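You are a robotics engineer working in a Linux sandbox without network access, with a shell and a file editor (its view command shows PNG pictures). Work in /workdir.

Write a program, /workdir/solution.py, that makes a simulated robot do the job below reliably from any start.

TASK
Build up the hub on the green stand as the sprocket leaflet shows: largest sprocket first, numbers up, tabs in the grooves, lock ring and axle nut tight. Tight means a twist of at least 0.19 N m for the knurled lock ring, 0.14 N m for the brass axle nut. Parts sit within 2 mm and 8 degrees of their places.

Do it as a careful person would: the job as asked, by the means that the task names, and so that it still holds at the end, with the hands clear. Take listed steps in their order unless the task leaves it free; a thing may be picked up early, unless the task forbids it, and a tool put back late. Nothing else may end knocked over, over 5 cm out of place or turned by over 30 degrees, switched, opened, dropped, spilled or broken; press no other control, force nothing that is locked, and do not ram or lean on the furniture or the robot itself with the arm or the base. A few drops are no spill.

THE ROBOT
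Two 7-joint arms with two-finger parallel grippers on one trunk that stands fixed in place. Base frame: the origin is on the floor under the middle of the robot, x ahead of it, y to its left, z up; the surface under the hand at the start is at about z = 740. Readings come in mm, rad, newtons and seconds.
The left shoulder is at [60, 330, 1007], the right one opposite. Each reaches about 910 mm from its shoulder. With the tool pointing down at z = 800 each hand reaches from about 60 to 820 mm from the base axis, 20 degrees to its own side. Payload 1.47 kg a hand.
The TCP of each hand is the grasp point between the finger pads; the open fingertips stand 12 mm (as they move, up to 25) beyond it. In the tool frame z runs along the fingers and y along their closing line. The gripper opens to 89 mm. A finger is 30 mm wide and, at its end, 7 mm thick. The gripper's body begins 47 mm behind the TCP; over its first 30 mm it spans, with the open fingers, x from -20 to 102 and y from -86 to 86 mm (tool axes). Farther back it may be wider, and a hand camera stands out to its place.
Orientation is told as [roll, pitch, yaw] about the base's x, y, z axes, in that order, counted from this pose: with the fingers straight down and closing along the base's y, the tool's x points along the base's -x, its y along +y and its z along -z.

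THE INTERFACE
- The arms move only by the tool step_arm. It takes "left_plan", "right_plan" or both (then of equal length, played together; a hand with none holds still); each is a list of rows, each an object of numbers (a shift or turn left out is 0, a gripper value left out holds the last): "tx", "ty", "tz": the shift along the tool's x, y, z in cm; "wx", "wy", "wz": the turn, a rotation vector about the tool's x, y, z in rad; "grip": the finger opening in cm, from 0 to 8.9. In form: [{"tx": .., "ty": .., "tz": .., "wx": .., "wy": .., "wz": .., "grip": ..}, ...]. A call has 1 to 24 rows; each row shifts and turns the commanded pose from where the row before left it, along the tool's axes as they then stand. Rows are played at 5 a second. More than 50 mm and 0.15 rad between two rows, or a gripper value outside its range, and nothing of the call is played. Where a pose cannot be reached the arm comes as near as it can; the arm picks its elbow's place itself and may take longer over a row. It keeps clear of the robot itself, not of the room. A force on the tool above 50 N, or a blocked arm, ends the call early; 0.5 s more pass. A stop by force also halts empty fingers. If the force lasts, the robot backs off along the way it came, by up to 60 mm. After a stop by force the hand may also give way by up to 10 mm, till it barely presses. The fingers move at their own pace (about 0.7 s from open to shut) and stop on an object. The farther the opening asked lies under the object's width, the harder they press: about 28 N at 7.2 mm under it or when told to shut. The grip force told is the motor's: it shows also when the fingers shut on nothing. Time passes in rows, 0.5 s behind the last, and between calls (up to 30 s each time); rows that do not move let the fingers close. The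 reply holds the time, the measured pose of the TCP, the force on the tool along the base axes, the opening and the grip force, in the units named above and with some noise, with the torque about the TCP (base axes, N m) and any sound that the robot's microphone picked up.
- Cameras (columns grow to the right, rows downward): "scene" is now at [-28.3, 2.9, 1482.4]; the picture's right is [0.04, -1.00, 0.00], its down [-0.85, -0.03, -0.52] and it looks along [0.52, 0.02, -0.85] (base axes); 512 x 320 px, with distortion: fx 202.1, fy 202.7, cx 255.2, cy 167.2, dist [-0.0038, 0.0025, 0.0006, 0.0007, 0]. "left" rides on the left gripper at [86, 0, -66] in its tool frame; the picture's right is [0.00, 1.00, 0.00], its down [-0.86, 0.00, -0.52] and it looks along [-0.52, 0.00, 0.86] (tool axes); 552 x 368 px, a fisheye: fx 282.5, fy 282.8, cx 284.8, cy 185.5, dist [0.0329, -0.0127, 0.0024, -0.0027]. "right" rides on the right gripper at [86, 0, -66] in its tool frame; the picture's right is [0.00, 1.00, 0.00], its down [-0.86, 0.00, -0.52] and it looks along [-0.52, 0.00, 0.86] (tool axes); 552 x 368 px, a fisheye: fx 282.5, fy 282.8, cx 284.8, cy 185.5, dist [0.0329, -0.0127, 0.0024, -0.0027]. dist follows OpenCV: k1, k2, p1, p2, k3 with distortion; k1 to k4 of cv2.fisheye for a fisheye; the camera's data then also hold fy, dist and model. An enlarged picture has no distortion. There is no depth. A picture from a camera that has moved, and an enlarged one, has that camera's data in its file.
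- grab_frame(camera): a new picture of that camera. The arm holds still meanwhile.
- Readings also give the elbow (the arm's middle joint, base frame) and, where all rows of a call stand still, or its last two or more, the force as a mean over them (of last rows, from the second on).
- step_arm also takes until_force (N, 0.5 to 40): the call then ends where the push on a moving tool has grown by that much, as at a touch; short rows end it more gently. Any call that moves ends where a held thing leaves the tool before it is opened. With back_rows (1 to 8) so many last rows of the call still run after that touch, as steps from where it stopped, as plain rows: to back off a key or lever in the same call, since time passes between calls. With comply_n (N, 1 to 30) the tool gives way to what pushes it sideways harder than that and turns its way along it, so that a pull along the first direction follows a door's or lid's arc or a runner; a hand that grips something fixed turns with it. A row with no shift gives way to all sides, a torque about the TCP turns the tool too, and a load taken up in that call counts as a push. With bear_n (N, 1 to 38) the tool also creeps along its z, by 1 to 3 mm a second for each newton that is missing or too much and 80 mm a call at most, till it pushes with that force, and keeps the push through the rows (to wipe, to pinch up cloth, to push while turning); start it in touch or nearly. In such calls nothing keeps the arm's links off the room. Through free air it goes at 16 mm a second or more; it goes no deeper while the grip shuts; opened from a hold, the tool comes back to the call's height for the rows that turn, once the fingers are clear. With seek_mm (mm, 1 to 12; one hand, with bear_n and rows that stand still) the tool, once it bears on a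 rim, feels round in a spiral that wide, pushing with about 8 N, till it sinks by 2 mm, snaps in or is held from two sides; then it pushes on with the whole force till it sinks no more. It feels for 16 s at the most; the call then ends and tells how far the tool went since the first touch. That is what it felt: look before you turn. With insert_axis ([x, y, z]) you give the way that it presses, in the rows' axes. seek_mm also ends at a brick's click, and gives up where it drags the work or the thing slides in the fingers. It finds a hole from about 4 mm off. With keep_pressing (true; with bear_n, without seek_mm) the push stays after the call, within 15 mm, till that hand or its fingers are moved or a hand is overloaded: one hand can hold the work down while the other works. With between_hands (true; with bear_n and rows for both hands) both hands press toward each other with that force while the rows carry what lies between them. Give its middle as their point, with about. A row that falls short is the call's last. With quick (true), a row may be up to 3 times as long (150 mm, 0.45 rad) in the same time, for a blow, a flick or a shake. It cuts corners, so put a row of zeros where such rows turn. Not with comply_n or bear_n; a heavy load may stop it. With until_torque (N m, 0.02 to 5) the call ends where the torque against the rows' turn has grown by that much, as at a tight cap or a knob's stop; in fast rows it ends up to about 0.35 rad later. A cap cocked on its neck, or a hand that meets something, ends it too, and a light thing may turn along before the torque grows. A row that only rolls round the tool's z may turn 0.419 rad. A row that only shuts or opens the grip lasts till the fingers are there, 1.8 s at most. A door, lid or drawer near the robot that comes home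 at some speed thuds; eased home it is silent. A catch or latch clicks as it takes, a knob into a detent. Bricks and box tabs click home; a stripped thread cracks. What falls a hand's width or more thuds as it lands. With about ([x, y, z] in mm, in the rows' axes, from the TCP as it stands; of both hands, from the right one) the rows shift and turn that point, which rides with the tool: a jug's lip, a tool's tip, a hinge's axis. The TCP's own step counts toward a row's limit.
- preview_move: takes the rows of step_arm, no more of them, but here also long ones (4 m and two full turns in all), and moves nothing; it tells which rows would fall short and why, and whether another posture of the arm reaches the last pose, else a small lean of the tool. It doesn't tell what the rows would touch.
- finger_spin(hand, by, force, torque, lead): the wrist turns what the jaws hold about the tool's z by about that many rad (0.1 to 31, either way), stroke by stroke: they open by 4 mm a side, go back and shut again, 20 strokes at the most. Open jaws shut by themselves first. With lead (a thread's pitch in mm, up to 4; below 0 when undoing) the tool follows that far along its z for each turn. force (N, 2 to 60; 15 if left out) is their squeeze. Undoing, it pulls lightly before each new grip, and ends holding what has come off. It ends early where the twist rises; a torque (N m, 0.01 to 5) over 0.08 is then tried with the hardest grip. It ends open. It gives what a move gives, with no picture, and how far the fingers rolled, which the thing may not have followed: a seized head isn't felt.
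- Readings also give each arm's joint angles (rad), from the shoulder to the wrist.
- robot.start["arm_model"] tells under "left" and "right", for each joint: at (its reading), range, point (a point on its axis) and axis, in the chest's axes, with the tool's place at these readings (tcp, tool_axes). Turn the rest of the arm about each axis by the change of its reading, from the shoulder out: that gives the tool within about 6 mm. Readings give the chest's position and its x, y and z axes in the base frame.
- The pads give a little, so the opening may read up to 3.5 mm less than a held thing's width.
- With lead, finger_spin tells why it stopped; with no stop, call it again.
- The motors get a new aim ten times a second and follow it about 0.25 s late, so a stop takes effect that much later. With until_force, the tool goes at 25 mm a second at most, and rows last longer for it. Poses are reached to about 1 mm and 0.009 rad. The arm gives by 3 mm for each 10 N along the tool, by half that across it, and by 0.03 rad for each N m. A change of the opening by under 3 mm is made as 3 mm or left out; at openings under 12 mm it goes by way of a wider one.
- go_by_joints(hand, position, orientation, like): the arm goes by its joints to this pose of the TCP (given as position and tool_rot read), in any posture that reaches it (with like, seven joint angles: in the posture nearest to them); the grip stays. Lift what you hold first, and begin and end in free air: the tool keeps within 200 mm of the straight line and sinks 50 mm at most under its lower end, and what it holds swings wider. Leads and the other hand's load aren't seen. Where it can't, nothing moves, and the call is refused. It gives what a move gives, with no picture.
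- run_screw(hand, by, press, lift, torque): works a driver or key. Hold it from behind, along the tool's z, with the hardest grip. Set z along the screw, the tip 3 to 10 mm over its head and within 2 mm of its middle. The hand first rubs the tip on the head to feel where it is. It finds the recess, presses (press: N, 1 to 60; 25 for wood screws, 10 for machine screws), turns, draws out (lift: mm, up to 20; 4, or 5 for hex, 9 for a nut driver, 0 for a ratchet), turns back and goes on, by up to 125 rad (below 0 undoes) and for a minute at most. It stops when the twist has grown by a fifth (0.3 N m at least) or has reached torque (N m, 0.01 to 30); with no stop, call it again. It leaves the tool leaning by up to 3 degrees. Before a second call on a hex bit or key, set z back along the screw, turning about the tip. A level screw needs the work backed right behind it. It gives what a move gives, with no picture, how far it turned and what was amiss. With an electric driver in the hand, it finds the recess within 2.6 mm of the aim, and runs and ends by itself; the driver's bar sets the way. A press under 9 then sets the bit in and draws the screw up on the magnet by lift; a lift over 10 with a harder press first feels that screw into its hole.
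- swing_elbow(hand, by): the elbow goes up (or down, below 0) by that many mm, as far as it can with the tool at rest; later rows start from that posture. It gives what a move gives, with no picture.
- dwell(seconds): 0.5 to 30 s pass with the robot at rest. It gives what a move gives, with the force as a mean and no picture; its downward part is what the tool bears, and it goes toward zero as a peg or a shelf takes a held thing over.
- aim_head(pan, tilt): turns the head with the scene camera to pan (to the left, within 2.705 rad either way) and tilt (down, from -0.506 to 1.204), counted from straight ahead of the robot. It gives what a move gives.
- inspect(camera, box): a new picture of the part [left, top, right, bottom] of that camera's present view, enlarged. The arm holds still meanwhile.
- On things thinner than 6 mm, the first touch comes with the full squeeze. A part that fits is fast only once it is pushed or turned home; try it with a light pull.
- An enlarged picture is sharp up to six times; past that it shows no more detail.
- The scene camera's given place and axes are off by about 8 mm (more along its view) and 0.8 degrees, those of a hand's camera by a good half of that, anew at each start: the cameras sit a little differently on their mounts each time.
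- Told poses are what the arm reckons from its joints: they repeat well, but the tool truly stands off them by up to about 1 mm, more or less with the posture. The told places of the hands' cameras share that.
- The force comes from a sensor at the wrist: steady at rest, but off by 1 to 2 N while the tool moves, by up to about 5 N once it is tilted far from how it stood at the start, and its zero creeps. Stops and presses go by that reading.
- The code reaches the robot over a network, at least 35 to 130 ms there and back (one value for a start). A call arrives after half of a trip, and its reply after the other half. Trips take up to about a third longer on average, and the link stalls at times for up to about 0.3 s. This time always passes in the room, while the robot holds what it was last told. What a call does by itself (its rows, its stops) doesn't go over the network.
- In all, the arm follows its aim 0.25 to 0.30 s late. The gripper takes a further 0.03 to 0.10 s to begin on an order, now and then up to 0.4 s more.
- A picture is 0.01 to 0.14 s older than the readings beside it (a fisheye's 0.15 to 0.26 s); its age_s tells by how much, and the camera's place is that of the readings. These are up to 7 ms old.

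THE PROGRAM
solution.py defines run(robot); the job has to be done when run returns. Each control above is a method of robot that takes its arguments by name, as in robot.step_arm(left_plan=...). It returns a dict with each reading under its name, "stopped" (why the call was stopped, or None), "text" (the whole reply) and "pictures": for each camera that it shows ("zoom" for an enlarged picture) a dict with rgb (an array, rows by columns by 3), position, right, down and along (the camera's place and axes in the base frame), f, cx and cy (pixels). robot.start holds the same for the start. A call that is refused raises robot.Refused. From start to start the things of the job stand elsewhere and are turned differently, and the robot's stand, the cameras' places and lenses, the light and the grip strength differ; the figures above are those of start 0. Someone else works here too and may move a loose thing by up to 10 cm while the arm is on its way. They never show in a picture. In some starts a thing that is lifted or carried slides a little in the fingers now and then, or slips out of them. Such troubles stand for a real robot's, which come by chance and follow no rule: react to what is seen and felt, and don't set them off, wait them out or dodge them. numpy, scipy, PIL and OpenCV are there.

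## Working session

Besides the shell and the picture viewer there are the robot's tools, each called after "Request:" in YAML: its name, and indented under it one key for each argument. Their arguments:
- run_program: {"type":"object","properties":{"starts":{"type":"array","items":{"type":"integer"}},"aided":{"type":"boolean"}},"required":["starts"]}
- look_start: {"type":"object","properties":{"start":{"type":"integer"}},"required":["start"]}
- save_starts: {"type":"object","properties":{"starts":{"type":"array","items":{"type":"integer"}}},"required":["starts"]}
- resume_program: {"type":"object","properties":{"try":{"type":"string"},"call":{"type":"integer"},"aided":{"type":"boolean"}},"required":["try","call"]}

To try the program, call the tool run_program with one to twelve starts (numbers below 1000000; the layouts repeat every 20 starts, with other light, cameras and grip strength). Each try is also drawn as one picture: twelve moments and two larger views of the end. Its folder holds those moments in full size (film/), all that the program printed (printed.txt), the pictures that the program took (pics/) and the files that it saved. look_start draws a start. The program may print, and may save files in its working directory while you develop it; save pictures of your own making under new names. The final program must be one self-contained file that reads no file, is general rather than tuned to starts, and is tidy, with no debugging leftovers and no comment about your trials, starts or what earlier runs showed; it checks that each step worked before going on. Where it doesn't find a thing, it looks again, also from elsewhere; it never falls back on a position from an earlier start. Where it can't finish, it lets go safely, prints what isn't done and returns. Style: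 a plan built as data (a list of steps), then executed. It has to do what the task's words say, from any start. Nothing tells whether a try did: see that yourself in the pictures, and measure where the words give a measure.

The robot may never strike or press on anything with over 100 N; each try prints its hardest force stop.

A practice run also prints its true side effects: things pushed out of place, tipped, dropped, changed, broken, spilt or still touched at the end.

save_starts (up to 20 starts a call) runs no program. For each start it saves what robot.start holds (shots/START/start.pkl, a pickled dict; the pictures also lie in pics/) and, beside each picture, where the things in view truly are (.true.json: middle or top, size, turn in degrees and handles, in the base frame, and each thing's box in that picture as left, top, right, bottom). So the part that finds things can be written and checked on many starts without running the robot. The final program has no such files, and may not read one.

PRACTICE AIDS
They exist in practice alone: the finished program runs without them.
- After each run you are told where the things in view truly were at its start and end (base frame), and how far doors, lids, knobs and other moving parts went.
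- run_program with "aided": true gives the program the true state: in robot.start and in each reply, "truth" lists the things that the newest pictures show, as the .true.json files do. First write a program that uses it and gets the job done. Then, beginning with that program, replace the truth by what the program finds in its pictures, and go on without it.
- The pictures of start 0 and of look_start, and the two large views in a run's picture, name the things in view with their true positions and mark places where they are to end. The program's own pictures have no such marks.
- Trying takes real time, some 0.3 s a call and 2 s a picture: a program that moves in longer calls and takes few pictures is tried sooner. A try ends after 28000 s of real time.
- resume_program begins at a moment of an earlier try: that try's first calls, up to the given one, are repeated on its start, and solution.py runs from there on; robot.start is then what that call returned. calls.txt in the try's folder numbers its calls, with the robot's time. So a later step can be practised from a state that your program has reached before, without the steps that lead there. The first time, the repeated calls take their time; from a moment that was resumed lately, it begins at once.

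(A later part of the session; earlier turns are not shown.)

```bash
cd /workdir && ls && wc -l src/* dev/* && cat src/a_head.py src/b_shapes.py
```

```text
__pycache__
bak
dev
pics
runs
shots
solution.py
src
start0
    86 src/a_head.py
   162 src/b_shapes.py
   164 src/c_vision.py
   182 src/d_robot.py
   134 src/e_parts.py
    94 src/f_find.py
   452 src/g_job.py
    39 dev/bundle.py
    20 dev/cal.py
    10 dev/e1.py
    15 dev/e10.py
    34 dev/e11.py
     9 dev/e12.py
    50 dev/e13.py
    19 dev/e14.py
    12 dev/e15.py
    39 dev/e16.py
    13 dev/e17.py
     9 dev/e18.py
    15 dev/e2.py
    26 dev/e3.py
    23 dev/e4.py
    19 dev/e5.py
    24 dev/e6.py
    30 dev/e7.py
    18 dev/e8.py
    14 dev/e9.py
     2 dev/env.py
    43 dev/hooks.py
    55 dev/lib0.py
   106 dev/lib1.py
   107 dev/lib2.py
    22 dev/m1.py
    18 dev/m2.py
    10 dev/meas.py
     1 dev/mk.sh
    11 dev/mont.py
    71 dev/sh1.py
    14 dev/t1.py
    12 dev/t2.py
    28 dev/venv.py
     5 dev/vis.py
  2217 total
import math
from dataclasses import dataclass
from typing import Callable

import cv2
import numpy as np
from scipy.spatial.transform import Rotation

UP = np.array([0.0, 0.0, 1.0])


# ---------------------------------------------------------------- frames

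def turn(x=0.0, y=0.0, z=0.0):
    """The rotation matrix of a rotation vector."""
    return Rotation.from_rotvec([x, y, z]).as_matrix()


def rotvec(matrix):
    return Rotation.from_matrix(matrix).as_rotvec()


def wrap(angle, period=2 * math.pi):
    """The equivalent angle nearest to zero."""
    return (angle + period / 2) % period - period / 2


class Pose:
    """A rigid frame: origin p in mm and axes R."""

    def __init__(self, p=(0, 0, 0), R=np.eye(3)):
        self.p, self.R = np.array(p, float), np.array(R, float)

    def __call__(self, points):
        return np.asarray(points, float) @ self.R.T + self.p

    def __mul__(self, other):
        return Pose(self(other.p), self.R @ other.R)

    def __add__(self, shift):
        return Pose(self.p + shift, self.R)

    def at_height(self, z):
        return Pose([self.p[0], self.p[1], z], self.R)

    @property
    def inv(self):
        return Pose(-self.p @ self.R, self.R.T)

    @property
    def yaw(self):
        return math.atan2(self.R[1, 0] - self.R[0, 1], self.R[0, 0] + self.R[1, 1])

    @property
    def tilt(self):
        return math.acos(min(1.0, self.R[2, 2]))


def level(p, yaw=0.0):
    return Pose(p, turn(z=yaw))


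def spins(count, first=0.0, period=2 * math.pi):
    return [first + period * k / count for k in range(count)]


def yawed(yaws):
    return [level([0, 0, 0], yaw) for yaw in yaws]


def mean_pose(poses):
    return Pose(np.mean([q.p for q in poses], 0), Rotation.from_matrix([q.R for q in poses]).mean().as_matrix())


TOOL_DOWN = np.diag([-1.0, 1.0, -1.0])
CAMERA_MOUNT = Pose([86, 0, -66], turn(y=-0.5435) @ turn(z=math.pi / 2))


def tool_axes(yaw, pitch=0.0):
    return turn(z=yaw) @ turn(y=pitch) @ TOOL_DOWN


def fingertip(opening):
    """How far the fingertips stand beyond the TCP: they swing on 55 mm links."""
    return math.sqrt(55 ** 2 - (opening / 2 - 9) ** 2) - 30.04


# ---------------------------------------------------------------- shapes
# A shape is a function of the eye's place (in the thing's frame, origin on its top face) that
# gives points on the edges to be seen from there, and their directions.

def path(corners, spacing=1.0, trim=0.25):
    """Points and directions along a polyline, leaving out its very corners."""
    points, tangents = [], []
    for a, b in zip(np.array(corners[:-1], float), np.array(corners[1:], float)):
        length = np.linalg.norm(b - a)
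        n = max(1, round((length - 2 * trim) / spacing))
        share = (trim + (np.arange(n) + 0.5) / n * (length - 2 * trim)) / length
        points.append(a + share[:, None] * (b - a)), tangents.append(np.tile((b - a) / length, (n, 1)))
    return np.vstack(points), np.vstack(tangents)


def arc(radius, z=0.0, start=0.0, end=2 * math.pi, spacing=1.0):
    n = max(2, round(abs(end - start) * radius / spacing))
    a = start + (np.arange(n) + 0.5) / n * (end - start)
    return (np.stack([radius * np.cos(a), radius * np.sin(a), z + 0 * a], 1),
            np.stack([-np.sin(a), np.cos(a), 0 * a], 1) * np.sign(end - start))


def polar(radius, angle, z=0.0):
    return radius * math.cos(angle), radius * math.sin(angle), z


def joined(*edges):
    return np.vstack([e[0] for e in edges]), np.vstack([e[1] for e in edges])


def repeated(edges, count, first=0.0):
    spins = [turn(z=first + 2 * math.pi * k / count).T for k in range(count)]
    return joined(*[(edges[0] @ spin, edges[1] @ spin) for spin in spins])


def finger_shape(opening):
    """The outline of both fingers as the hand's camera sees it, in the tool frame."""
    lines = [[(15, 6.96, -11), (15, 6.96, -4)], [(14.3, 5.3, -0.9), (14.3, 2, -0.9)],
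             [(11, -0.03, -0.68), (-10, -0.03, -0.68)], [(-15.18, -0.07, -5), (-15.18, -0.07, -32)],
             [(6.85, 13.96, -26), (6.85, 13.96, -12)], [(6.85, 12.5, -10.59), (6.85, 9.5, -10.59)]]
    points, tangents = joined(*[path(np.add(line, [0, opening / 2, fingertip(opening)]), 0.5) for line in lines])
    edges = joined((points, tangents), (points * [1, -1, 1], tangents * [1, -1, 1]))
    return lambda eye: edges


def backwards(edges):
    return edges[0], -edges[1]


def sides(eye, radius, low, high):
    """The two outlines of an upright cylinder."""
    towards, spread = math.atan2(eye[1], eye[0]), math.acos(radius / max(radius, math.hypot(*eye[:2])))
    return joined(*[path([polar(radius, a, low), polar(radius, a, high)]) for a in (towards - spread, towards + spread)])


def unhidden(shape, columns, pose=Pose()):
    """The shape of a thing at this pose, less what upright tubes (inner, outer, low, high) on the z axis hide."""
    def seen(eye):
        points, tangents = shape(eye)
        start, ray, keep = pose(points), pose(eye) - pose(points), np.ones(len(points), bool)
        for inner, outer, low, high in columns:
            first, last = (np.maximum((z - start[:, 2]) / ray[:, 2], 0) for z in (low, high))
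            nearest = np.clip(-(start * ray)[:, :2].sum(1) / (ray[:, :2] ** 2).sum(1), first, last)
            radii = [np.linalg.norm(start[:, :2] + t[:, None] * ray[:, :2], axis=1) for t in (nearest, first, last)]
            keep &= (start[:, 2] > high - 0.05) | (radii[0] > outer - 0.15) | (np.max(radii, 0) < inner)
        return points[keep], tangents[keep]
    return seen


def plate(outline, thickness, bore=None):
    """A flat part: its outline (material on the left), and the foot of the walls that face the eye."""
    points, tangents = outline
    outward = np.cross(tangents, UP)

    def seen(eye):
        facing = ((eye - points) * outward).sum(1) > 0.1 * np.linalg.norm(eye - points, axis=1)
        return joined(outline, (points[facing] - thickness * UP, tangents[facing]), *([bore] if bore else []))
    return seen


def windows(inner, outer, inner_angle, first):
    """Six windows between spokes."""
    a, b = inner_angle, math.radians(20.85)
    return repeated(joined(arc(inner, 0, -a, a), path([polar(inner, a), polar(outer, b)]),
                           arc(outer, 0, b, -b), path([polar(outer, -b), polar(inner, -a)])), 6, first)


def pitch_radius(teeth):
    return 6.35 / math.sin(math.pi / teeth)


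def sprocket_shape(teeth):
    """A sprocket with its number and a tab towards -x and a tooth towards -y."""
    pitch, half, tab = pitch_radius(teeth), math.pi / teeth, 0.167
    flank = [(pitch + 2.25, 0.83, 0), polar(pitch - 3.27, half - 2.07 / pitch), polar(pitch - 4.05, half)]
    tooth = path([np.multiply(q, [1, -1, 1]) for q in flank[::-1]] + flank)
    third = joined(path([polar(17.5, -tab), polar(15.6, -tab), polar(15.6, tab), polar(17.5, tab)], 0.6),
                   arc(17.5, 0, tab, 2 * math.pi / 3 - tab))
    edges = [repeated(tooth, teeth, -math.pi / 2), backwards(repeated(third, 3, math.pi))]
    if teeth >= 19:
        edges.append(windows(23.43, pitch - 10.7, math.radians(15.73), math.pi / 6))
    return plate(joined(*edges), 1.9)


def guard_shape():
    return plate(joined(arc(61.5), backwards(arc(17.45)), windows(27.8, 51.7, math.radians(17.8), 0)), 1.9)


def ring_shape(outer, inner, height):
    spacing = min(1.0, outer / 16)
    flat = plate(arc(outer, spacing=spacing), height, arc(inner, spacing=spacing))
    return lambda eye: joined(flat(eye), sides(eye, outer, -height, 0)) if height > 5 else flat(eye)


def sleeve_shape():
    """The sleeve as seen from any side."""
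    def seen(eye):
        towards = math.atan2(eye[1], eye[0])
        edges = [sides(eye, 9.0, -12.5, -0.5)]
        for z, inwards in ((0.0, -1), (-13.0, 1)):
            if (z - eye[2]) * inwards > 0:
                edges += [arc(8.57, z, spacing=0.5), arc(5.52, z, spacing=0.5)]
            else:
                edges.append(arc(9.0, z + 0.45 * inwards, towards - 1.4, towards + 1.4, 0.7))
        return joined(*edges)
    return seen


def posed(shape, pose):
    """The shape of a thing that lies at this pose."""
    def seen(eye):
        points, tangents = shape(pose.inv(eye))
        return pose(points), tangents @ pose.R.T
    return seen


def nut_shape():
    """The nut with two of its flats facing along x."""
    return plate(path([polar(9.66, math.pi / 6 + k * math.pi / 3) for k in range(7)], 0.5), 9.0, arc(5.26, spacing=0.5))


# The hub's frame lies on top of the grooved body, with a groove towards -x.
SHOULDER, THREAD_TOP, AXLE_TOP = -37.6, 10.6, 36.2
HUB_COLUMNS = [(0, 4.85, THREAD_TOP, AXLE_TOP - 1), (0, 15, 0, THREAD_TOP - 1), (0, 17, SHOULDER, 0), (0, 20.4, -42.7, SHOULDER)]


def hub_top_shape(eye):
    """The axle and the top of the lock ring's thread."""
    towards = math.atan2(eye[1], eye[0])
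    return joined(arc(13.2, 10.72, spacing=0.7), arc(3.84, 36.33, spacing=0.7), arc(4.88, 35.2, towards + 1.7, towards + 4.58, 0.7),
                  sides(eye, 4.83, 19, 35), sides(eye, 4.75, 11, 17))


def hub_shape():
    half, hole = 0.2, arc(1.11, -42.66, spacing=0.7)
    groove = joined(*[path([polar(16.96, a, -37.3), polar(16.96, a, -1)]) for a in (-half, half)])
    land = arc(16.96, 0, half, 2 * math.pi / 3 - half)
    body = joined(arc(28.7, -42.66), repeated((hole[0] + [24.2, 0, 0], hole[1]), 18, math.pi / 2), arc(20.4, -37.3),
                  repeated(joined(groove, land), 3, math.pi))
    return unhidden(lambda eye: joined(body, sides(eye, 16.96, -37.3, 0), hub_top_shape(eye)), HUB_COLUMNS)
```

```bash
cd /workdir && cat src/c_vision.py src/d_robot.py
```

```text
# ---------------------------------------------------------------- seeing

class View:
    """An undistorted picture with the pose of its camera. `hidden` marks pixels to ignore."""

    def __init__(self, picture, camera):
        self.rgb = np.asarray(picture["rgb"])
        self.f, self.centre = picture["f"], np.array([picture["cx"], picture["cy"]])
        self.camera = camera
        self.tone = np.sqrt(self.rgb.astype(np.float32) / 255 + 0.02)
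        self.smooth = cv2.GaussianBlur(self.tone, (0, 0), 1.0)
        self.hidden = np.zeros(self.rgb.shape[:2], np.uint8)

    def pixels(self, points):
        q = self.camera.inv(points)
        return self.centre + self.f * q[..., :2] / np.maximum(q[..., 2:], 1.0)

    def hide(self, corners):
        hull = cv2.convexHull(np.round(self.pixels(corners)).astype(np.int32))
        cv2.fillConvexPoly(self.hidden, hull, 1)

    def shows(self, uv, margin=3):
        height, width = self.hidden.shape
        u, v = np.round(uv).astype(int)[..., 0], np.round(uv).astype(int)[..., 1]
        inside = (u >= margin) & (u < width - margin) & (v >= margin) & (v < height - margin)
        return inside & (self.hidden[np.clip(v, 0, height - 1), np.clip(u, 0, width - 1)] == 0)

    def edges_near(self, uv, normal, reach):
        """For each pixel: the distance along its normal to the likeliest edge, how clear that
        edge is (0 to 1), and whether the picture grows lighter (+1) or darker (-1) there."""
        steps = np.arange(-reach - 1, reach + 1.01, 0.5)
        along = normal[:, ::-1] * [1, -1]
        line = uv[:, None] + steps[None, :, None] * normal[:, None]
        profile = sum(sample(self.smooth, line + k * along[:, None]) for k in (-1.5, 0, 1.5)) / 3
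        slope = profile[:, 2:] - profile[:, :-2]
        rise = slope.sum(2)
        strength = np.linalg.norm(slope, axis=2)
        left, mid, right = strength[:, :-2], strength[:, 1:-1], strength[:, 2:]
        steps, clear = steps[2:-2], mid / (mid + 0.02)
        merit = clear * ((mid >= left) & (mid > right)) * np.exp(-0.5 * (steps / reach) ** 2)
        pick = np.arange(len(uv)), merit.argmax(1)
        bend = np.minimum((left + right - 2 * mid)[pick], -1e-6)
        offset = steps[pick[1]] + np.clip(0.25 * (left - right)[pick] / bend, -0.3, 0.3)
        return offset, clear[pick] * (merit[pick] > 0), np.sign(rise[:, 1:-1][pick])


def sample(image, uv):
    uv = uv.astype(np.float32)
    return cv2.remap(image, uv[..., 0], uv[..., 1], cv2.INTER_LINEAR, borderMode=cv2.BORDER_REPLICATE)


class Map:
    """Views laid onto the xy plane of a pose, as a field of edge directions."""

    def __init__(self, views, plane, half, cell):
        self.plane, self.cell = plane, cell
        self.eye = plane.inv(views[0].camera.p)
        self.half = np.ceil(np.broadcast_to(half, 2) / cell).astype(int)
        x, y = np.meshgrid(*(np.arange(-n, n + 1) * cell for n in self.half))
        points = plane(np.stack([x, y, 0 * x], -1))
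        self.rgb = np.zeros(x.shape + (3,), np.float32)
        self.field = np.zeros(x.shape + (2,), np.float32)
        for view in views:
            uv = view.pixels(points)
            seen = view.shows(uv)
            blur = 0.5 * cell * view.f / np.linalg.norm(view.camera.p - plane.p)
            tone = sample(cv2.GaussianBlur(view.tone, (0, 0), max(blur, 0.5)), uv)
            gx, gy = (cv2.Sobel(tone, cv2.CV_32F, i, 1 - i) / 8 for i in (1, 0))
            field = np.stack([(gx * gx - gy * gy).sum(2), 2 * (gx * gy).sum(2)], -1)
            field /= (gx * gx + gy * gy).sum(2, keepdims=True) + 0.018 ** 2
            self.field[seen], self.rgb[seen] = field[seen], sample(view.rgb, uv)[seen]

    def match(self, shape):
        """How well the shape's edges lie on the map's, for each place of its origin. The shape
        is drawn as the camera would see it in the middle."""
        (points, tangents), eye = shape(self.eye), self.eye
        ends = [eye[:2] + (q - eye)[:, :2] * (eye[2] / (eye[2] - q[:, 2:])) for q in (points, points + 0.1 * tangents)]
        angle = 2 * np.arctan2(*(ends[1] - ends[0]).T[::-1])
        cells = np.round(ends[0] / self.cell).astype(int)
        size = np.abs(cells).max(initial=1)
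        stamp = np.zeros((2 * size + 1, 2 * size + 1, 2), np.float32)
        np.add.at(stamp, tuple((cells + size).T[::-1]), -np.stack([np.cos(angle), np.sin(angle)], 1) / max(len(cells), 1))
        return sum(cv2.filter2D(self.field[..., k], -1, stamp[..., k], borderType=cv2.BORDER_CONSTANT) for k in (0, 1))

    def pose(self, column, row):
        return self.plane * Pose([*(np.array([column, row]) - self.half) * self.cell, 0])


def search(view, shape, guess, spread, variants=(Pose(),)):
    """The best place for the shape in the plane of `guess`, within `spread` mm, and the best of its variants."""
    radius = np.linalg.norm(shape(guess.inv(view.camera.p))[0], axis=1).max(initial=1)
    chart = Map([view], guess, radius + spread, float(np.clip((radius + spread) / 110, 0.3, 0.7)))
    n = int(spread / chart.cell)
    low, best = chart.half[0] - n, (-1.0, guess)
    for variant in variants:
        scores = chart.match(posed(shape, variant))[low:low + 2 * n + 1, low:low + 2 * n + 1]
        _, score, _, (column, row) = cv2.minMaxLoc(scores)
        if score > best[0]:
            best = score, chart.pose(column + low, row + low) * variant
    return best[1]


def best_of(fits):
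    return max(fits, key=lambda fit: fit[1])


def refine(pairs, pose, slack, reaches=(7, 5, 3, 2, 2)):
    """Fits the pose of a thing to (view, shape) pairs. `slack` is how far it may go along and
    about its own axes (mm, rad). Returns the pose and the share of its edges that are seen."""
    moved, glare, support = np.zeros(6), 0.0, 0.0
    stiffness = np.diag(np.append(1 / np.maximum(slack, 1e-6) ** 2, 4.0))
    for reach in reaches:
        rows, offsets, clears = [], [], []
        for view, shape in pairs:
            points, tangents = shape(pose.inv(view.camera.p))
            shown = view.shows(view.pixels(pose(points)), reach + 3)
            points, tangents = points[shown], tangents[shown]
            if len(points) < 12:
                return pose, 0.0
            uv = view.pixels(pose(points))
            normal = (view.pixels(pose(points + 0.01 * tangents)) - uv)[:, ::-1] * [1, -1]
            normal /= np.linalg.norm(normal, axis=1, keepdims=True) + 1e-12
            offset, clear, rise = view.edges_near(uv, normal, reach)
            pull = np.stack([((view.pixels(pose(points + 0.01 * axis)) - uv) * normal).sum(1) * 100
                             for axis in np.eye(3)], 1)
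            rows.append(np.column_stack([pull, np.cross(points, pull), rise]))
            offsets.append(offset), clears.append(clear)
        rows, offset, clear = np.vstack(rows), np.concatenate(offsets), np.concatenate(clears)
        step = np.append(np.zeros(6), glare)
        for width in reach * np.array([0.6, 0.4, 0.3, 0.25]):
            weight = clear ** 2 / (1 + ((offset - rows @ step) / width) ** 2) ** 2
            step = np.linalg.solve(rows.T * weight @ rows + stiffness,
                                   rows.T * weight @ offset - stiffness @ np.append(moved, 0))
        pose, moved, glare = pose * Pose(step[:3], turn(*step[3:6])), moved + step[:6], step[6]
        support = float(np.mean(np.exp(-0.5 * (offset - rows @ step) ** 2) * (clear > 0.3)))
    return pose, support


def hand_view(picture, tool, mount, opening):
    """A hand camera's view, with the fingers masked."""
    view = View(picture, tool * mount)
    tip, y = fingertip(opening), opening / 2
    for side in (-1, 1):
        for xs, ys, zs in (((-15.5, 15.5), (y - 0.3, y + 7.3), (tip - 40, tip)),
                           ((-12, 13), (y + 1, y + 16), (tip - 42, tip - 10)),
                           ((-12, 14), (y - 3, y + 26), (-47, tip - 36))):
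            view.hide(tool([(a, side * b, c) for a in xs for b in ys for c in zs]))
    return view


def fit_mount(picture, opening):
    """Where a hand's camera truly sits, from a picture of its own fingers, and how well that fits."""
    view, shape = View(picture, CAMERA_MOUNT), finger_shape(opening)
    facing = Pose([0, 0, fingertip(opening)], turn(y=0.75 * math.pi))
    best, jitter = (Pose(), 0.0), np.random.default_rng(0)
    for depth in range(-15, 16, 3):
        seen = search(view, posed(shape, facing.inv), facing * Pose([0, 0, depth]), 18)
        for k in range(5):
            nudge = Pose(jitter.normal(0, 0.3, 3), turn(*jitter.normal(0, 0.01, 3)))
            start = (seen if k < 3 else best[0] * facing) * nudge * facing.inv
            fit = refine([(view, shape)], start, [10, 10, 10, 0.02, 0.02, 0.02], (6, 4, 3, 2, 2, 1.5))
            best = best_of([best, fit])
    return best[0].inv * CAMERA_MOUNT, best[1]


# ---------------------------------------------------------------- the robot

class Trouble(Exception):
    """A step did not go as it should."""


class Link:
    """Calls the robot's controls and keeps the newest value of each reading."""

    def __init__(self, robot):
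        self.robot, self.reply = robot, robot.start

    def __call__(self, control, **arguments):
        try:
            reply = getattr(self.robot, control)(**arguments)
        except self.robot.Refused as refusal:
            raise Trouble(f"{control} was refused: {refusal}")
        self.reply = {**self.reply, **reply}
        return reply


class Head:
    def __init__(self, link):
        self.link, self.whole = link, link.robot.start["pictures"]["scene"]

    @staticmethod
    def camera(picture):
        return Pose(picture["position"], np.column_stack([picture[k] for k in ("right", "down", "along")]))

    def aim(self, pan, tilt):
        self.link("aim_head", pan=pan, tilt=tilt)
        self.whole = self.link("grab_frame", camera="scene")["pictures"]["scene"]

    def look(self, points=None):
        """An enlarged view of the points, or of all that the camera sees. None if they lie outside it."""
        size = np.array(self.whole["rgb"].shape[1::-1])
        low, high = np.zeros(2), size
        if points is not None:
            uv = View(self.whole, self.camera(self.whole)).pixels(points)
            low, high = np.clip(uv.min(0), 0, size), np.clip(uv.max(0), 0, size)
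        if min(high - low) < 12:
            return None
        picture = self.link("inspect", camera="scene", box=[int(v) for v in (*low, *high)])["pictures"]["zoom"]
        return View(picture, self.camera(picture))


class Arm:
    def __init__(self, link, name):
        self.link, self.name, self.side = link, name, 1 if name == "left" else -1
        self.lens, self.model = link.robot.start["pictures"][name], link.robot.start["arm_model"][name]
        self.mount, self.aim = CAMERA_MOUNT, self.pose

    def reading(self, name):
        return np.array(self.link.reply[f"{self.name}_{name}"], float)

    @property
    def pose(self):
        return Pose(self.reading("position"), Rotation.from_euler("xyz", self.reading("tool_rot")).as_matrix() @ TOOL_DOWN)

    @property
    def opening(self):
        return float(self.reading("grip_width"))

    def heading(self, tool):
        """The tool's yaw, counted so that the wrist never turns through its end stop."""
        middle = 2.4 * self.side
        return middle + wrap(math.atan2(-tool.R[0, 1], tool.R[1, 1]) - middle)

    def rows_to(self, goal, step):
        """Rows along the straight way. They are rounded as the robot rounds them, and each makes up
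        for the rounding of the one before, so that `aim` stays the commanded pose."""
        start, rows = self.aim, []
        spin = self.heading(goal) - self.heading(start)
        lean = rotvec((turn(z=spin) @ start.R).T @ goal.R)
        count = math.ceil(max(np.linalg.norm(goal.p - start.p) / step, (abs(spin) + np.linalg.norm(lean)) / 0.14, 0.5))
        for share in np.arange(1, count + 1) / count:
            row = self.aim.inv * Pose(start.p + share * (goal.p - start.p), turn(z=share * spin) @ start.R @ turn(*share * lean))
            shift, twist = np.round(row.p, 1), np.round(rotvec(row.R), 3)
            rows.append(dict(zip(("tx", "ty", "tz", "wx", "wy", "wz"), map(float, [*shift / 10, *twist]))))
            self.aim = self.aim * Pose(shift, turn(*twist))
        return rows

    def play(self, rows, **stops):
        """Plays the rows and returns why they were stopped, or None."""
        for first in range(0, len(rows), 24):
            stopped = self.link("step_arm", **{f"{self.name}_plan": rows[first:first + 24]}, **stops)["stopped"]
            if stopped:
                return stopped
        return None

    def move(self, *goals, step=45.0, opening=None):
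        """Goes through free air, from goal to goal, and comes to rest."""
        rows = [row for goal in goals for row in self.rows_to(goal, step)] + [{}, {}]
        if opening is not None:
            rows[0]["grip"] = round(opening / 10, 2)
        stopped = self.play(rows)
        miss = self.aim.inv * self.pose
        if stopped or np.linalg.norm(miss.p) > 4 or np.linalg.norm(rotvec(miss.R)) > 0.04:
            self.aim = self.pose
            raise Trouble(f"the {self.name} arm did not get there: {stopped or 'out of reach'}")

    def feel(self, goal, force, step=2.0):
        """Goes towards the goal and tells whether a touch stopped it."""
        start = self.aim
        if not self.play(self.rows_to(goal, step), until_force=force):
            return False
        way = self.aim.p - start.p
        self.aim = Pose(start.p + way * ((self.pose.p - start.p) @ way) / (way @ way), self.aim.R)
        return True

    def grip(self, opening):
        self.play([{"grip": round(opening / 10, 2)}, {}, {}])
        return self.opening

    def unwind(self):
        """Rolls the wrist back to the middle of its range."""
        roll = self.side * self.reading("joint angles")[6]
        count = math.ceil(abs(roll) / 0.4 + 1e-9)
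        self.play([{"wz": round(roll / count, 3)}] * count + [{}, {}])
        self.aim = self.pose

    def posture_for(self, goal):
        """Joint angles for the goal with the elbow up, and how far they leave the tool from it."""
        bearing = self.side * -math.atan2(goal.p[1] - self.model["point"][0][1], goal.p[0] - self.model["point"][0][0])
        angles = np.array([bearing + 0.3, 0, -0.3, 1.9, 0, 1.2, wrap(bearing + self.side * self.heading(goal) - math.pi)])
        chest = Pose(self.link.reply["chest position"], np.transpose(self.link.reply["chest axes"]))
        for _ in range(30):
            frame, joints = chest, []
            for angle, at, point, axis in zip(angles, self.model["at"], self.model["point"], self.model["axis"]):
                joints.append((frame(point), frame.R @ axis))
                frame = frame * Pose(point, turn(*np.multiply(axis, angle - at))) * Pose(np.negative(point))
            tool = frame * Pose(self.model["tcp"], np.transpose(self.model["tool_axes"]))
            slopes = np.array([[*np.cross(axis, tool.p - point), *300 * axis] for point, axis in joints]).T
            slopes[:, 2] = 0
            miss = np.append(goal.p - tool.p, 300 * rotvec(goal.R @ tool.R.T))
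            change = slopes.T @ np.linalg.solve(slopes @ slopes.T + 100 * np.eye(6), miss)
            angles += change * min(1.0, 0.3 / (np.abs(change).max() + 1e-9))
        return angles, np.linalg.norm(miss)

    def reaches(self, goal):
        angles, miss = self.posture_for(goal)
        low, high = np.transpose(self.model["range"])
        return miss < 1 and angles[3] > 0.6 and all((low + 0.25 < angles)[4:]) and all((angles < high - 0.25)[4:])

    @property
    def parking(self):
        return Pose([280, 480 * self.side, 1020], tool_axes(self.side * 1.571))

    def unfold(self):
        """Goes to the parking place by the joints, into the posture that it works in."""
        self.link("go_by_joints", hand=self.name, position=self.parking.p.tolist(),
                  orientation=[0.0, 0.0, self.side * 1.571], like=self.posture_for(self.parking)[0].tolist())
        self.aim = self.parking

    def picture(self, point, radius):
        """An enlarged picture of what lies within `radius` of the point."""
        x, y, z = (self.pose * self.mount).inv(point)
        height, width = self.lens["rgb"].shape[:2]
        scale = self.lens["f"] * math.atan2(math.hypot(x, y), z) / (math.hypot(x, y) + 1e-9)
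        half = float(np.clip(self.lens["f"] * radius / math.hypot(x, y, z), 46, height / 2))
        u = np.clip(self.lens["cx"] + scale * x, half, width - half)
        v = np.clip(self.lens["cy"] + scale * y, half, height - half)
        box = [int(round(edge)) for edge in (u - half, v - half, u + half, v + half)]
        return self.link("inspect", camera=self.name, box=box)["pictures"]["zoom"]

    def look(self, point, radius):
        picture = self.picture(point, radius)
        return hand_view(picture, self.pose, self.mount, self.opening)

    def calibrate(self):
        """Finds the camera's true place on the hand from pictures of the fingers."""
        fits = []
        for opening in (30, 60, 89):
            self.grip(opening)
            picture = self.picture(self.pose([0, 0, fingertip(opening) - 8]), 24 + 0.55 * opening)
            fits.append(fit_mount(picture, self.opening))
        good = [mount for mount, support in fits if support > 0.75]
        if not good:
            raise Trouble(f"the {self.name} camera does not show its fingers clearly")
        self.mount = mean_pose(good)
```

```bash
cd /workdir && cat src/e_parts.py src/f_find.py
```

```text
# ---------------------------------------------------------------- the parts and how to hold them

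@dataclass(frozen=True)
class Grasp:
    tool: Pose      # in the part's frame
    width: float
    lean: float     # the tool's pitch, where it is free to choose; the hand comes in along it

    @property
    def opening(self):
        return min(89.0, self.width + 6)


def upright_grasp(yaw, width, depth, offset=(0, 0)):
    """Fingers straight down, their tips `depth` under the part's top."""
    axes = tool_axes(yaw)
    return Grasp(Pose(-axes @ [*offset, fingertip(width) - depth], axes), width, 0.0)


def corner_grasp(yaw, pitch, width, depth, inset=0.0, lean=0.0):
    """Fingers leaning, their lowest corners `depth` under the part's top."""
    axes = tool_axes(yaw, pitch)
    corner = turn(z=yaw) @ [inset, 0, -depth]
    return Grasp(Pose(corner - axes @ [-15, 0, fingertip(width)], axes), width, lean)


def sprocket_grasps(teeth):
    tip, half = pitch_radius(teeth) + 2.25, math.pi / teeth
    pair = tip * math.cos(half) + 0.83 * math.sin(half)
    if teeth > 21:      # wider than the jaws: by the middle, through two windows
        return [corner_grasp(yaw, math.pi / 4, 47.0, 7) for yaw in spins(6)]
    if teeth == 21:     # just too wide: by two teeth off the middle
        return [upright_grasp(yaw, 84.0, 4, (-24, 0)) for yaw in spins(teeth, math.pi / 2)]
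    if teeth % 2 == 0:  # two teeth on each pad
        return [upright_grasp(yaw, 2 * pair, 4) for yaw in spins(teeth, half)]
    return [upright_grasp(yaw, tip + pair, 4, (0, (-1) ** k * (pair - tip) / 2))  # one tooth against two
            for k, yaw in enumerate(spins(2 * teeth, math.pi))]


def tumbled_grasps(pose):
    """Grasps from straight above for the sleeve where it leans or lies on its side."""
    middle, fall = pose([0, 0, -6.5]), math.atan2(pose.R[1, 2], pose.R[0, 2])
    tools = [Pose(middle - axes @ [offset, 0, fingertip(18) - 5], axes)
             for axes in (tool_axes(fall), tool_axes(fall + math.pi)) for offset in (0, -10, 10)]
    return [Grasp(pose.inv * tool, 18, 0.0) for tool in tools]


@dataclass(frozen=True, eq=False)
class Kind:
    name: str
    shape: Callable
    radius: float
    bore: float
    height: float
    perch: float                # its top over the board while it sits on its peg
    grasps: list
    corners: int = 0            # how often its outline repeats; 0 if it is round
    keyed: bool = False         # it has tabs
    face: tuple = (0, 0)        # the radii between which its colour is judged
    tint: Callable = None       # of (redder, yellower) than its surroundings: 0 to 1


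def ramp(value, none, full):
    return np.clip((value - none) / (full - none), 0, 1)


GUARD = Kind("spoke guard", guard_shape(), 61.5, 17.5, 2, 14, corners=6,
             grasps=[corner_grasp(yaw, math.pi / 4, 55.6, 7) for yaw in spins(6, math.pi / 6)])
SPROCKETS = [Kind(f"{teeth}-tooth sprocket", sprocket_shape(teeth), pitch_radius(teeth) + 2.25, 15.6, 2, 14,
                  sprocket_grasps(teeth), corners=teeth, keyed=True) for teeth in (28, 24, 21, 19, 17, 15, 13, 12)]
SPACER = Kind("spacer ring", ring_shape(21.0, 17.5, 2.3), 21, 17.5, 3, 13, [upright_grasp(yaw, 41.7, 4.2) for yaw in spins(24)],
              face=(18, 20.5), tint=lambda redder, yellower: ramp(redder, 0.1, 0.3))
LOCK_RING = Kind("lock ring", ring_shape(20.87, 14.72, 8.6), 21, 14.7, 9, 17, [upright_grasp(yaw, 41.7, 6) for yaw in spins(24)],
                 face=(15.5, 20), tint=lambda redder, yellower: ramp(yellower, 0, -0.15))
SLEEVE = Kind("sleeve", sleeve_shape(), 9, 5.2, 13, 18,
              [upright_grasp(yaw, 18, 8.5, (offset, 0)) for offset in (0, -10, 10) for yaw in spins(24)]
              + [corner_grasp(yaw, pitch, 18, 10.5, 4, pitch) for pitch in (0.25, 0.45) for yaw in spins(24)],
              face=(5.8, 8.2), tint=lambda redder, yellower: ramp(yellower, 0.02, -0.12))
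NUT = Kind("axle nut", nut_shape(), 9.7, 5, 9, 17, [upright_grasp(yaw, 16.8, 6) for yaw in spins(6, math.pi / 2)], corners=6,
           face=(5.8, 8.0), tint=lambda redder, yellower: ramp(yellower, 0.02, 0.15))


@dataclass(frozen=True)
class Step:
    kind: Kind
    mouth: float        # the height on the hub at which its bore has to find the shaft
    seat: float         # the height of its underside when it is home
    torque: float = 0   # N m, for the parts that are screwed on

    @property
    def top(self):
        return self.seat + self.kind.height


def build_plan():
    """The leaflet's steps."""
    stack = [GUARD, SPROCKETS[0]]
    for sprocket in SPROCKETS[1:]:
        stack += [SPACER, sprocket]
    plan, height = [], SHOULDER
    for kind in stack:
        plan.append(Step(kind, 0.0, height))
        height += kind.height
    return plan + [Step(LOCK_RING, THREAD_TOP, height, torque=0.28),
                   Step(SLEEVE, AXLE_TOP, THREAD_TOP),
                   Step(NUT, AXLE_TOP, THREAD_TOP + SLEEVE.height, torque=0.2)]


# ---------------------------------------------------------------- room for the hand

def block(xs, ys, zs):
    return np.stack(np.meshgrid(*[np.linspace(a, b, 2 + int(abs(b - a) / 9)) for a, b in (xs, ys, zs)]), -1).reshape(-1, 3)


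def hand_points(opening):
    """Points that fill the hand, in the tool frame."""
    y, tip = opening / 2, fingertip(opening)
    knuckle = np.array([0, 55 + 0.37 * opening, -36 - 0.38 * opening])
    link = np.linspace([0, y + 16, tip - 42], knuckle, 7)
    finger = np.vstack([block((-15, 15), (y, y + 7), (tip - 40, tip)), block((-10, 10), (y + 7, y + 14), (tip - 42, tip - 10)),
                        link + [7, 0, 0], link - [7, 0, 0], block((-7, 7), (knuckle[1],) * 2, (knuckle[2] - 20, knuckle[2]))])
    body = [block((-21 - 0.16 * back, 31 + 0.07 * back), (-53, 53), (-47 - back,) * 2) for back in range(0, 161, 16)]
    return np.vstack([finger, finger * [1, -1, 1], *body,
                      block((-59, -34), (-18, 18), (-124, -83)), block((82, 114), (-15, 15), (-102, -66))])


def clearance(points, columns):
    """The least distance from the points to upright columns (x, y, radius, low, high)."""
    x, y, radius, low, high = np.array(columns).T[:, :, None]
    beside = np.hypot(points[:, 0] - x, points[:, 1] - y) - radius
    beyond = np.maximum(low - points[:, 2], points[:, 2] - high)
    return float((np.hypot(np.maximum(beside, 0), np.maximum(beyond, 0)) + np.minimum(np.maximum(beside, beyond), 0)).min())


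# ---------------------------------------------------------------- finding the parts

TABLE, BOARD, STAND_TOP = -135.4, -126.4, -112.0        # heights in the hub's frame
BOARD_LOW, BOARD_HIGH = np.array([-172, -381]), np.array([159, 381])


@dataclass(eq=False)
class Sighting:
    kind: Kind
    pose: Pose
    score: float


def find_stand(view):
    """The middle of the green stand's top, or None."""
    chart = Map([view], level([500, 0, 762]), (330, 520), 2.0)
    red, green, blue = np.log(cv2.GaussianBlur(chart.rgb, (0, 0), 1.0) + 12).transpose(2, 0, 1)
    mask = ((green - red > 0.15) & (green - blue > 0.08)).astype(np.uint8)
    best, stand = 45.0, None
    for contour in cv2.findContours(cv2.morphologyEx(mask, cv2.MORPH_CLOSE, np.ones((5, 5))), cv2.RETR_EXTERNAL, cv2.CHAIN_APPROX_NONE)[0]:
        centre, size, _ = cv2.minAreaRect(contour)
        miss = np.abs(np.multiply(size, chart.cell) - 113).sum()
        if miss < best:
            best, stand = miss, chart.pose(*centre).p
    return stand


def find_hub(view, guess):
    """The hub's pose within some centimetres of the guess, and how well it fits."""
    shape, fits = hub_shape(), []
    for rise in range(-15, 16, 5):
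        pose = guess + rise * UP
        for spread, count in ((45, 6), (15, 6), (5, 24)):
            pose = search(view, shape, level(pose.p), spread, yawed(spins(count, period=2 * math.pi / 3)))
        fits.append(refine([(view, shape)], pose, [4, 4, 4, 0, 0, 0.05]))
    pose, support = best_of(fits)
    return level(pose.p, wrap(pose.yaw, 2 * math.pi / 3)), support


def ring_mean(chart, image, inner, outer):
    n = int(outer / chart.cell) + 1
    radius = np.hypot(*np.meshgrid(*[np.arange(-n, n + 1) * chart.cell] * 2))
    ring = ((radius >= inner) & (radius <= outer)).astype(np.float32)
    return cv2.filter2D(image, -1, ring / ring.sum())


def outline_turns(kind, count):
    """Turns that tell the part's outline apart."""
    return yawed(spins(count * (2 if kind is GUARD else 1), period=2 * math.pi / kind.corners) if kind.corners else [0.0])


def spot_parts(chart, kinds):
    """Places in the map that may hold the parts, the likeliest first. Parts on top of each other
    are allowed for, but a small part is not looked for inside a clearly seen large one."""
    tone, free, sightings = np.log(chart.rgb + 12), np.ones(chart.rgb.shape[:2], np.float32), []
    for kind in sorted(set(kinds), key=lambda k: (-k.radius, k.name == LOCK_RING.name)):
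        turns, outline = outline_turns(kind, 6), kind.shape(1e4 * UP)
        matches = np.array([chart.match(posed(lambda eye: outline, variant)) for variant in turns])
        scores = matches.max(0) * (0.6 + 0.4 * free)
        if kind.tint:
            colour = ring_mean(chart, tone, *kind.face) - ring_mean(chart, tone, kind.face[1] + 5, kind.face[1] + 10)
            red, green, blue = colour.transpose(2, 0, 1)
            scores *= 0.4 + 0.6 * kind.tint(red - green, red - blue)
        for rank in range(kinds.count(kind) + 3):
            _, score, _, (column, row) = cv2.minMaxLoc(scores)
            cv2.circle(scores, (column, row), int(kind.radius / chart.cell), 0, -1)
            if score > 0.25:
                sightings.append(Sighting(kind, chart.pose(column, row) * turns[matches[:, row, column].argmax()], score))
            if score > 0.35 and rank < kinds.count(kind):
                cv2.circle(free, (column, row), int(kind.radius / chart.cell), 0, -1)
    return sightings


def along_sight(view, pose, rise):
    """The pose, moved along the line of sight till it is so much higher."""
    ray = pose.p - view.camera.p
    return pose + ray * rise / ray[2]


def leeway(kind, shift, rise, tilt):
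    return [shift, shift, rise, tilt, tilt, 0.05 * bool(kind.corners)]


def fit_part(view, kind, guess, spread, tilt=0.0, shape=None):
    """The pose of a part that lies near the guess and leans by about this much, and how well it fits."""
    shape, middle = shape or kind.shape, Pose([0, 0, -kind.height / 2])
    falls = spins(1 if tilt == 0 else 16 if tilt < 1 else 36)
    stances = [middle * Pose(R=turn(tilt * math.cos(fall), tilt * math.sin(fall))) * middle.inv for fall in falls]
    pose = search(view, shape, guess, spread, [stance * spin for stance in stances for spin in outline_turns(kind, 10)])
    if kind.keyed:
        pose = search(view, shape, pose, 1.5, yawed(spins(kind.corners)))
    return refine([(view, shape)], pose, leeway(kind, 3, 2, 0.15 if tilt else 0.02))
```

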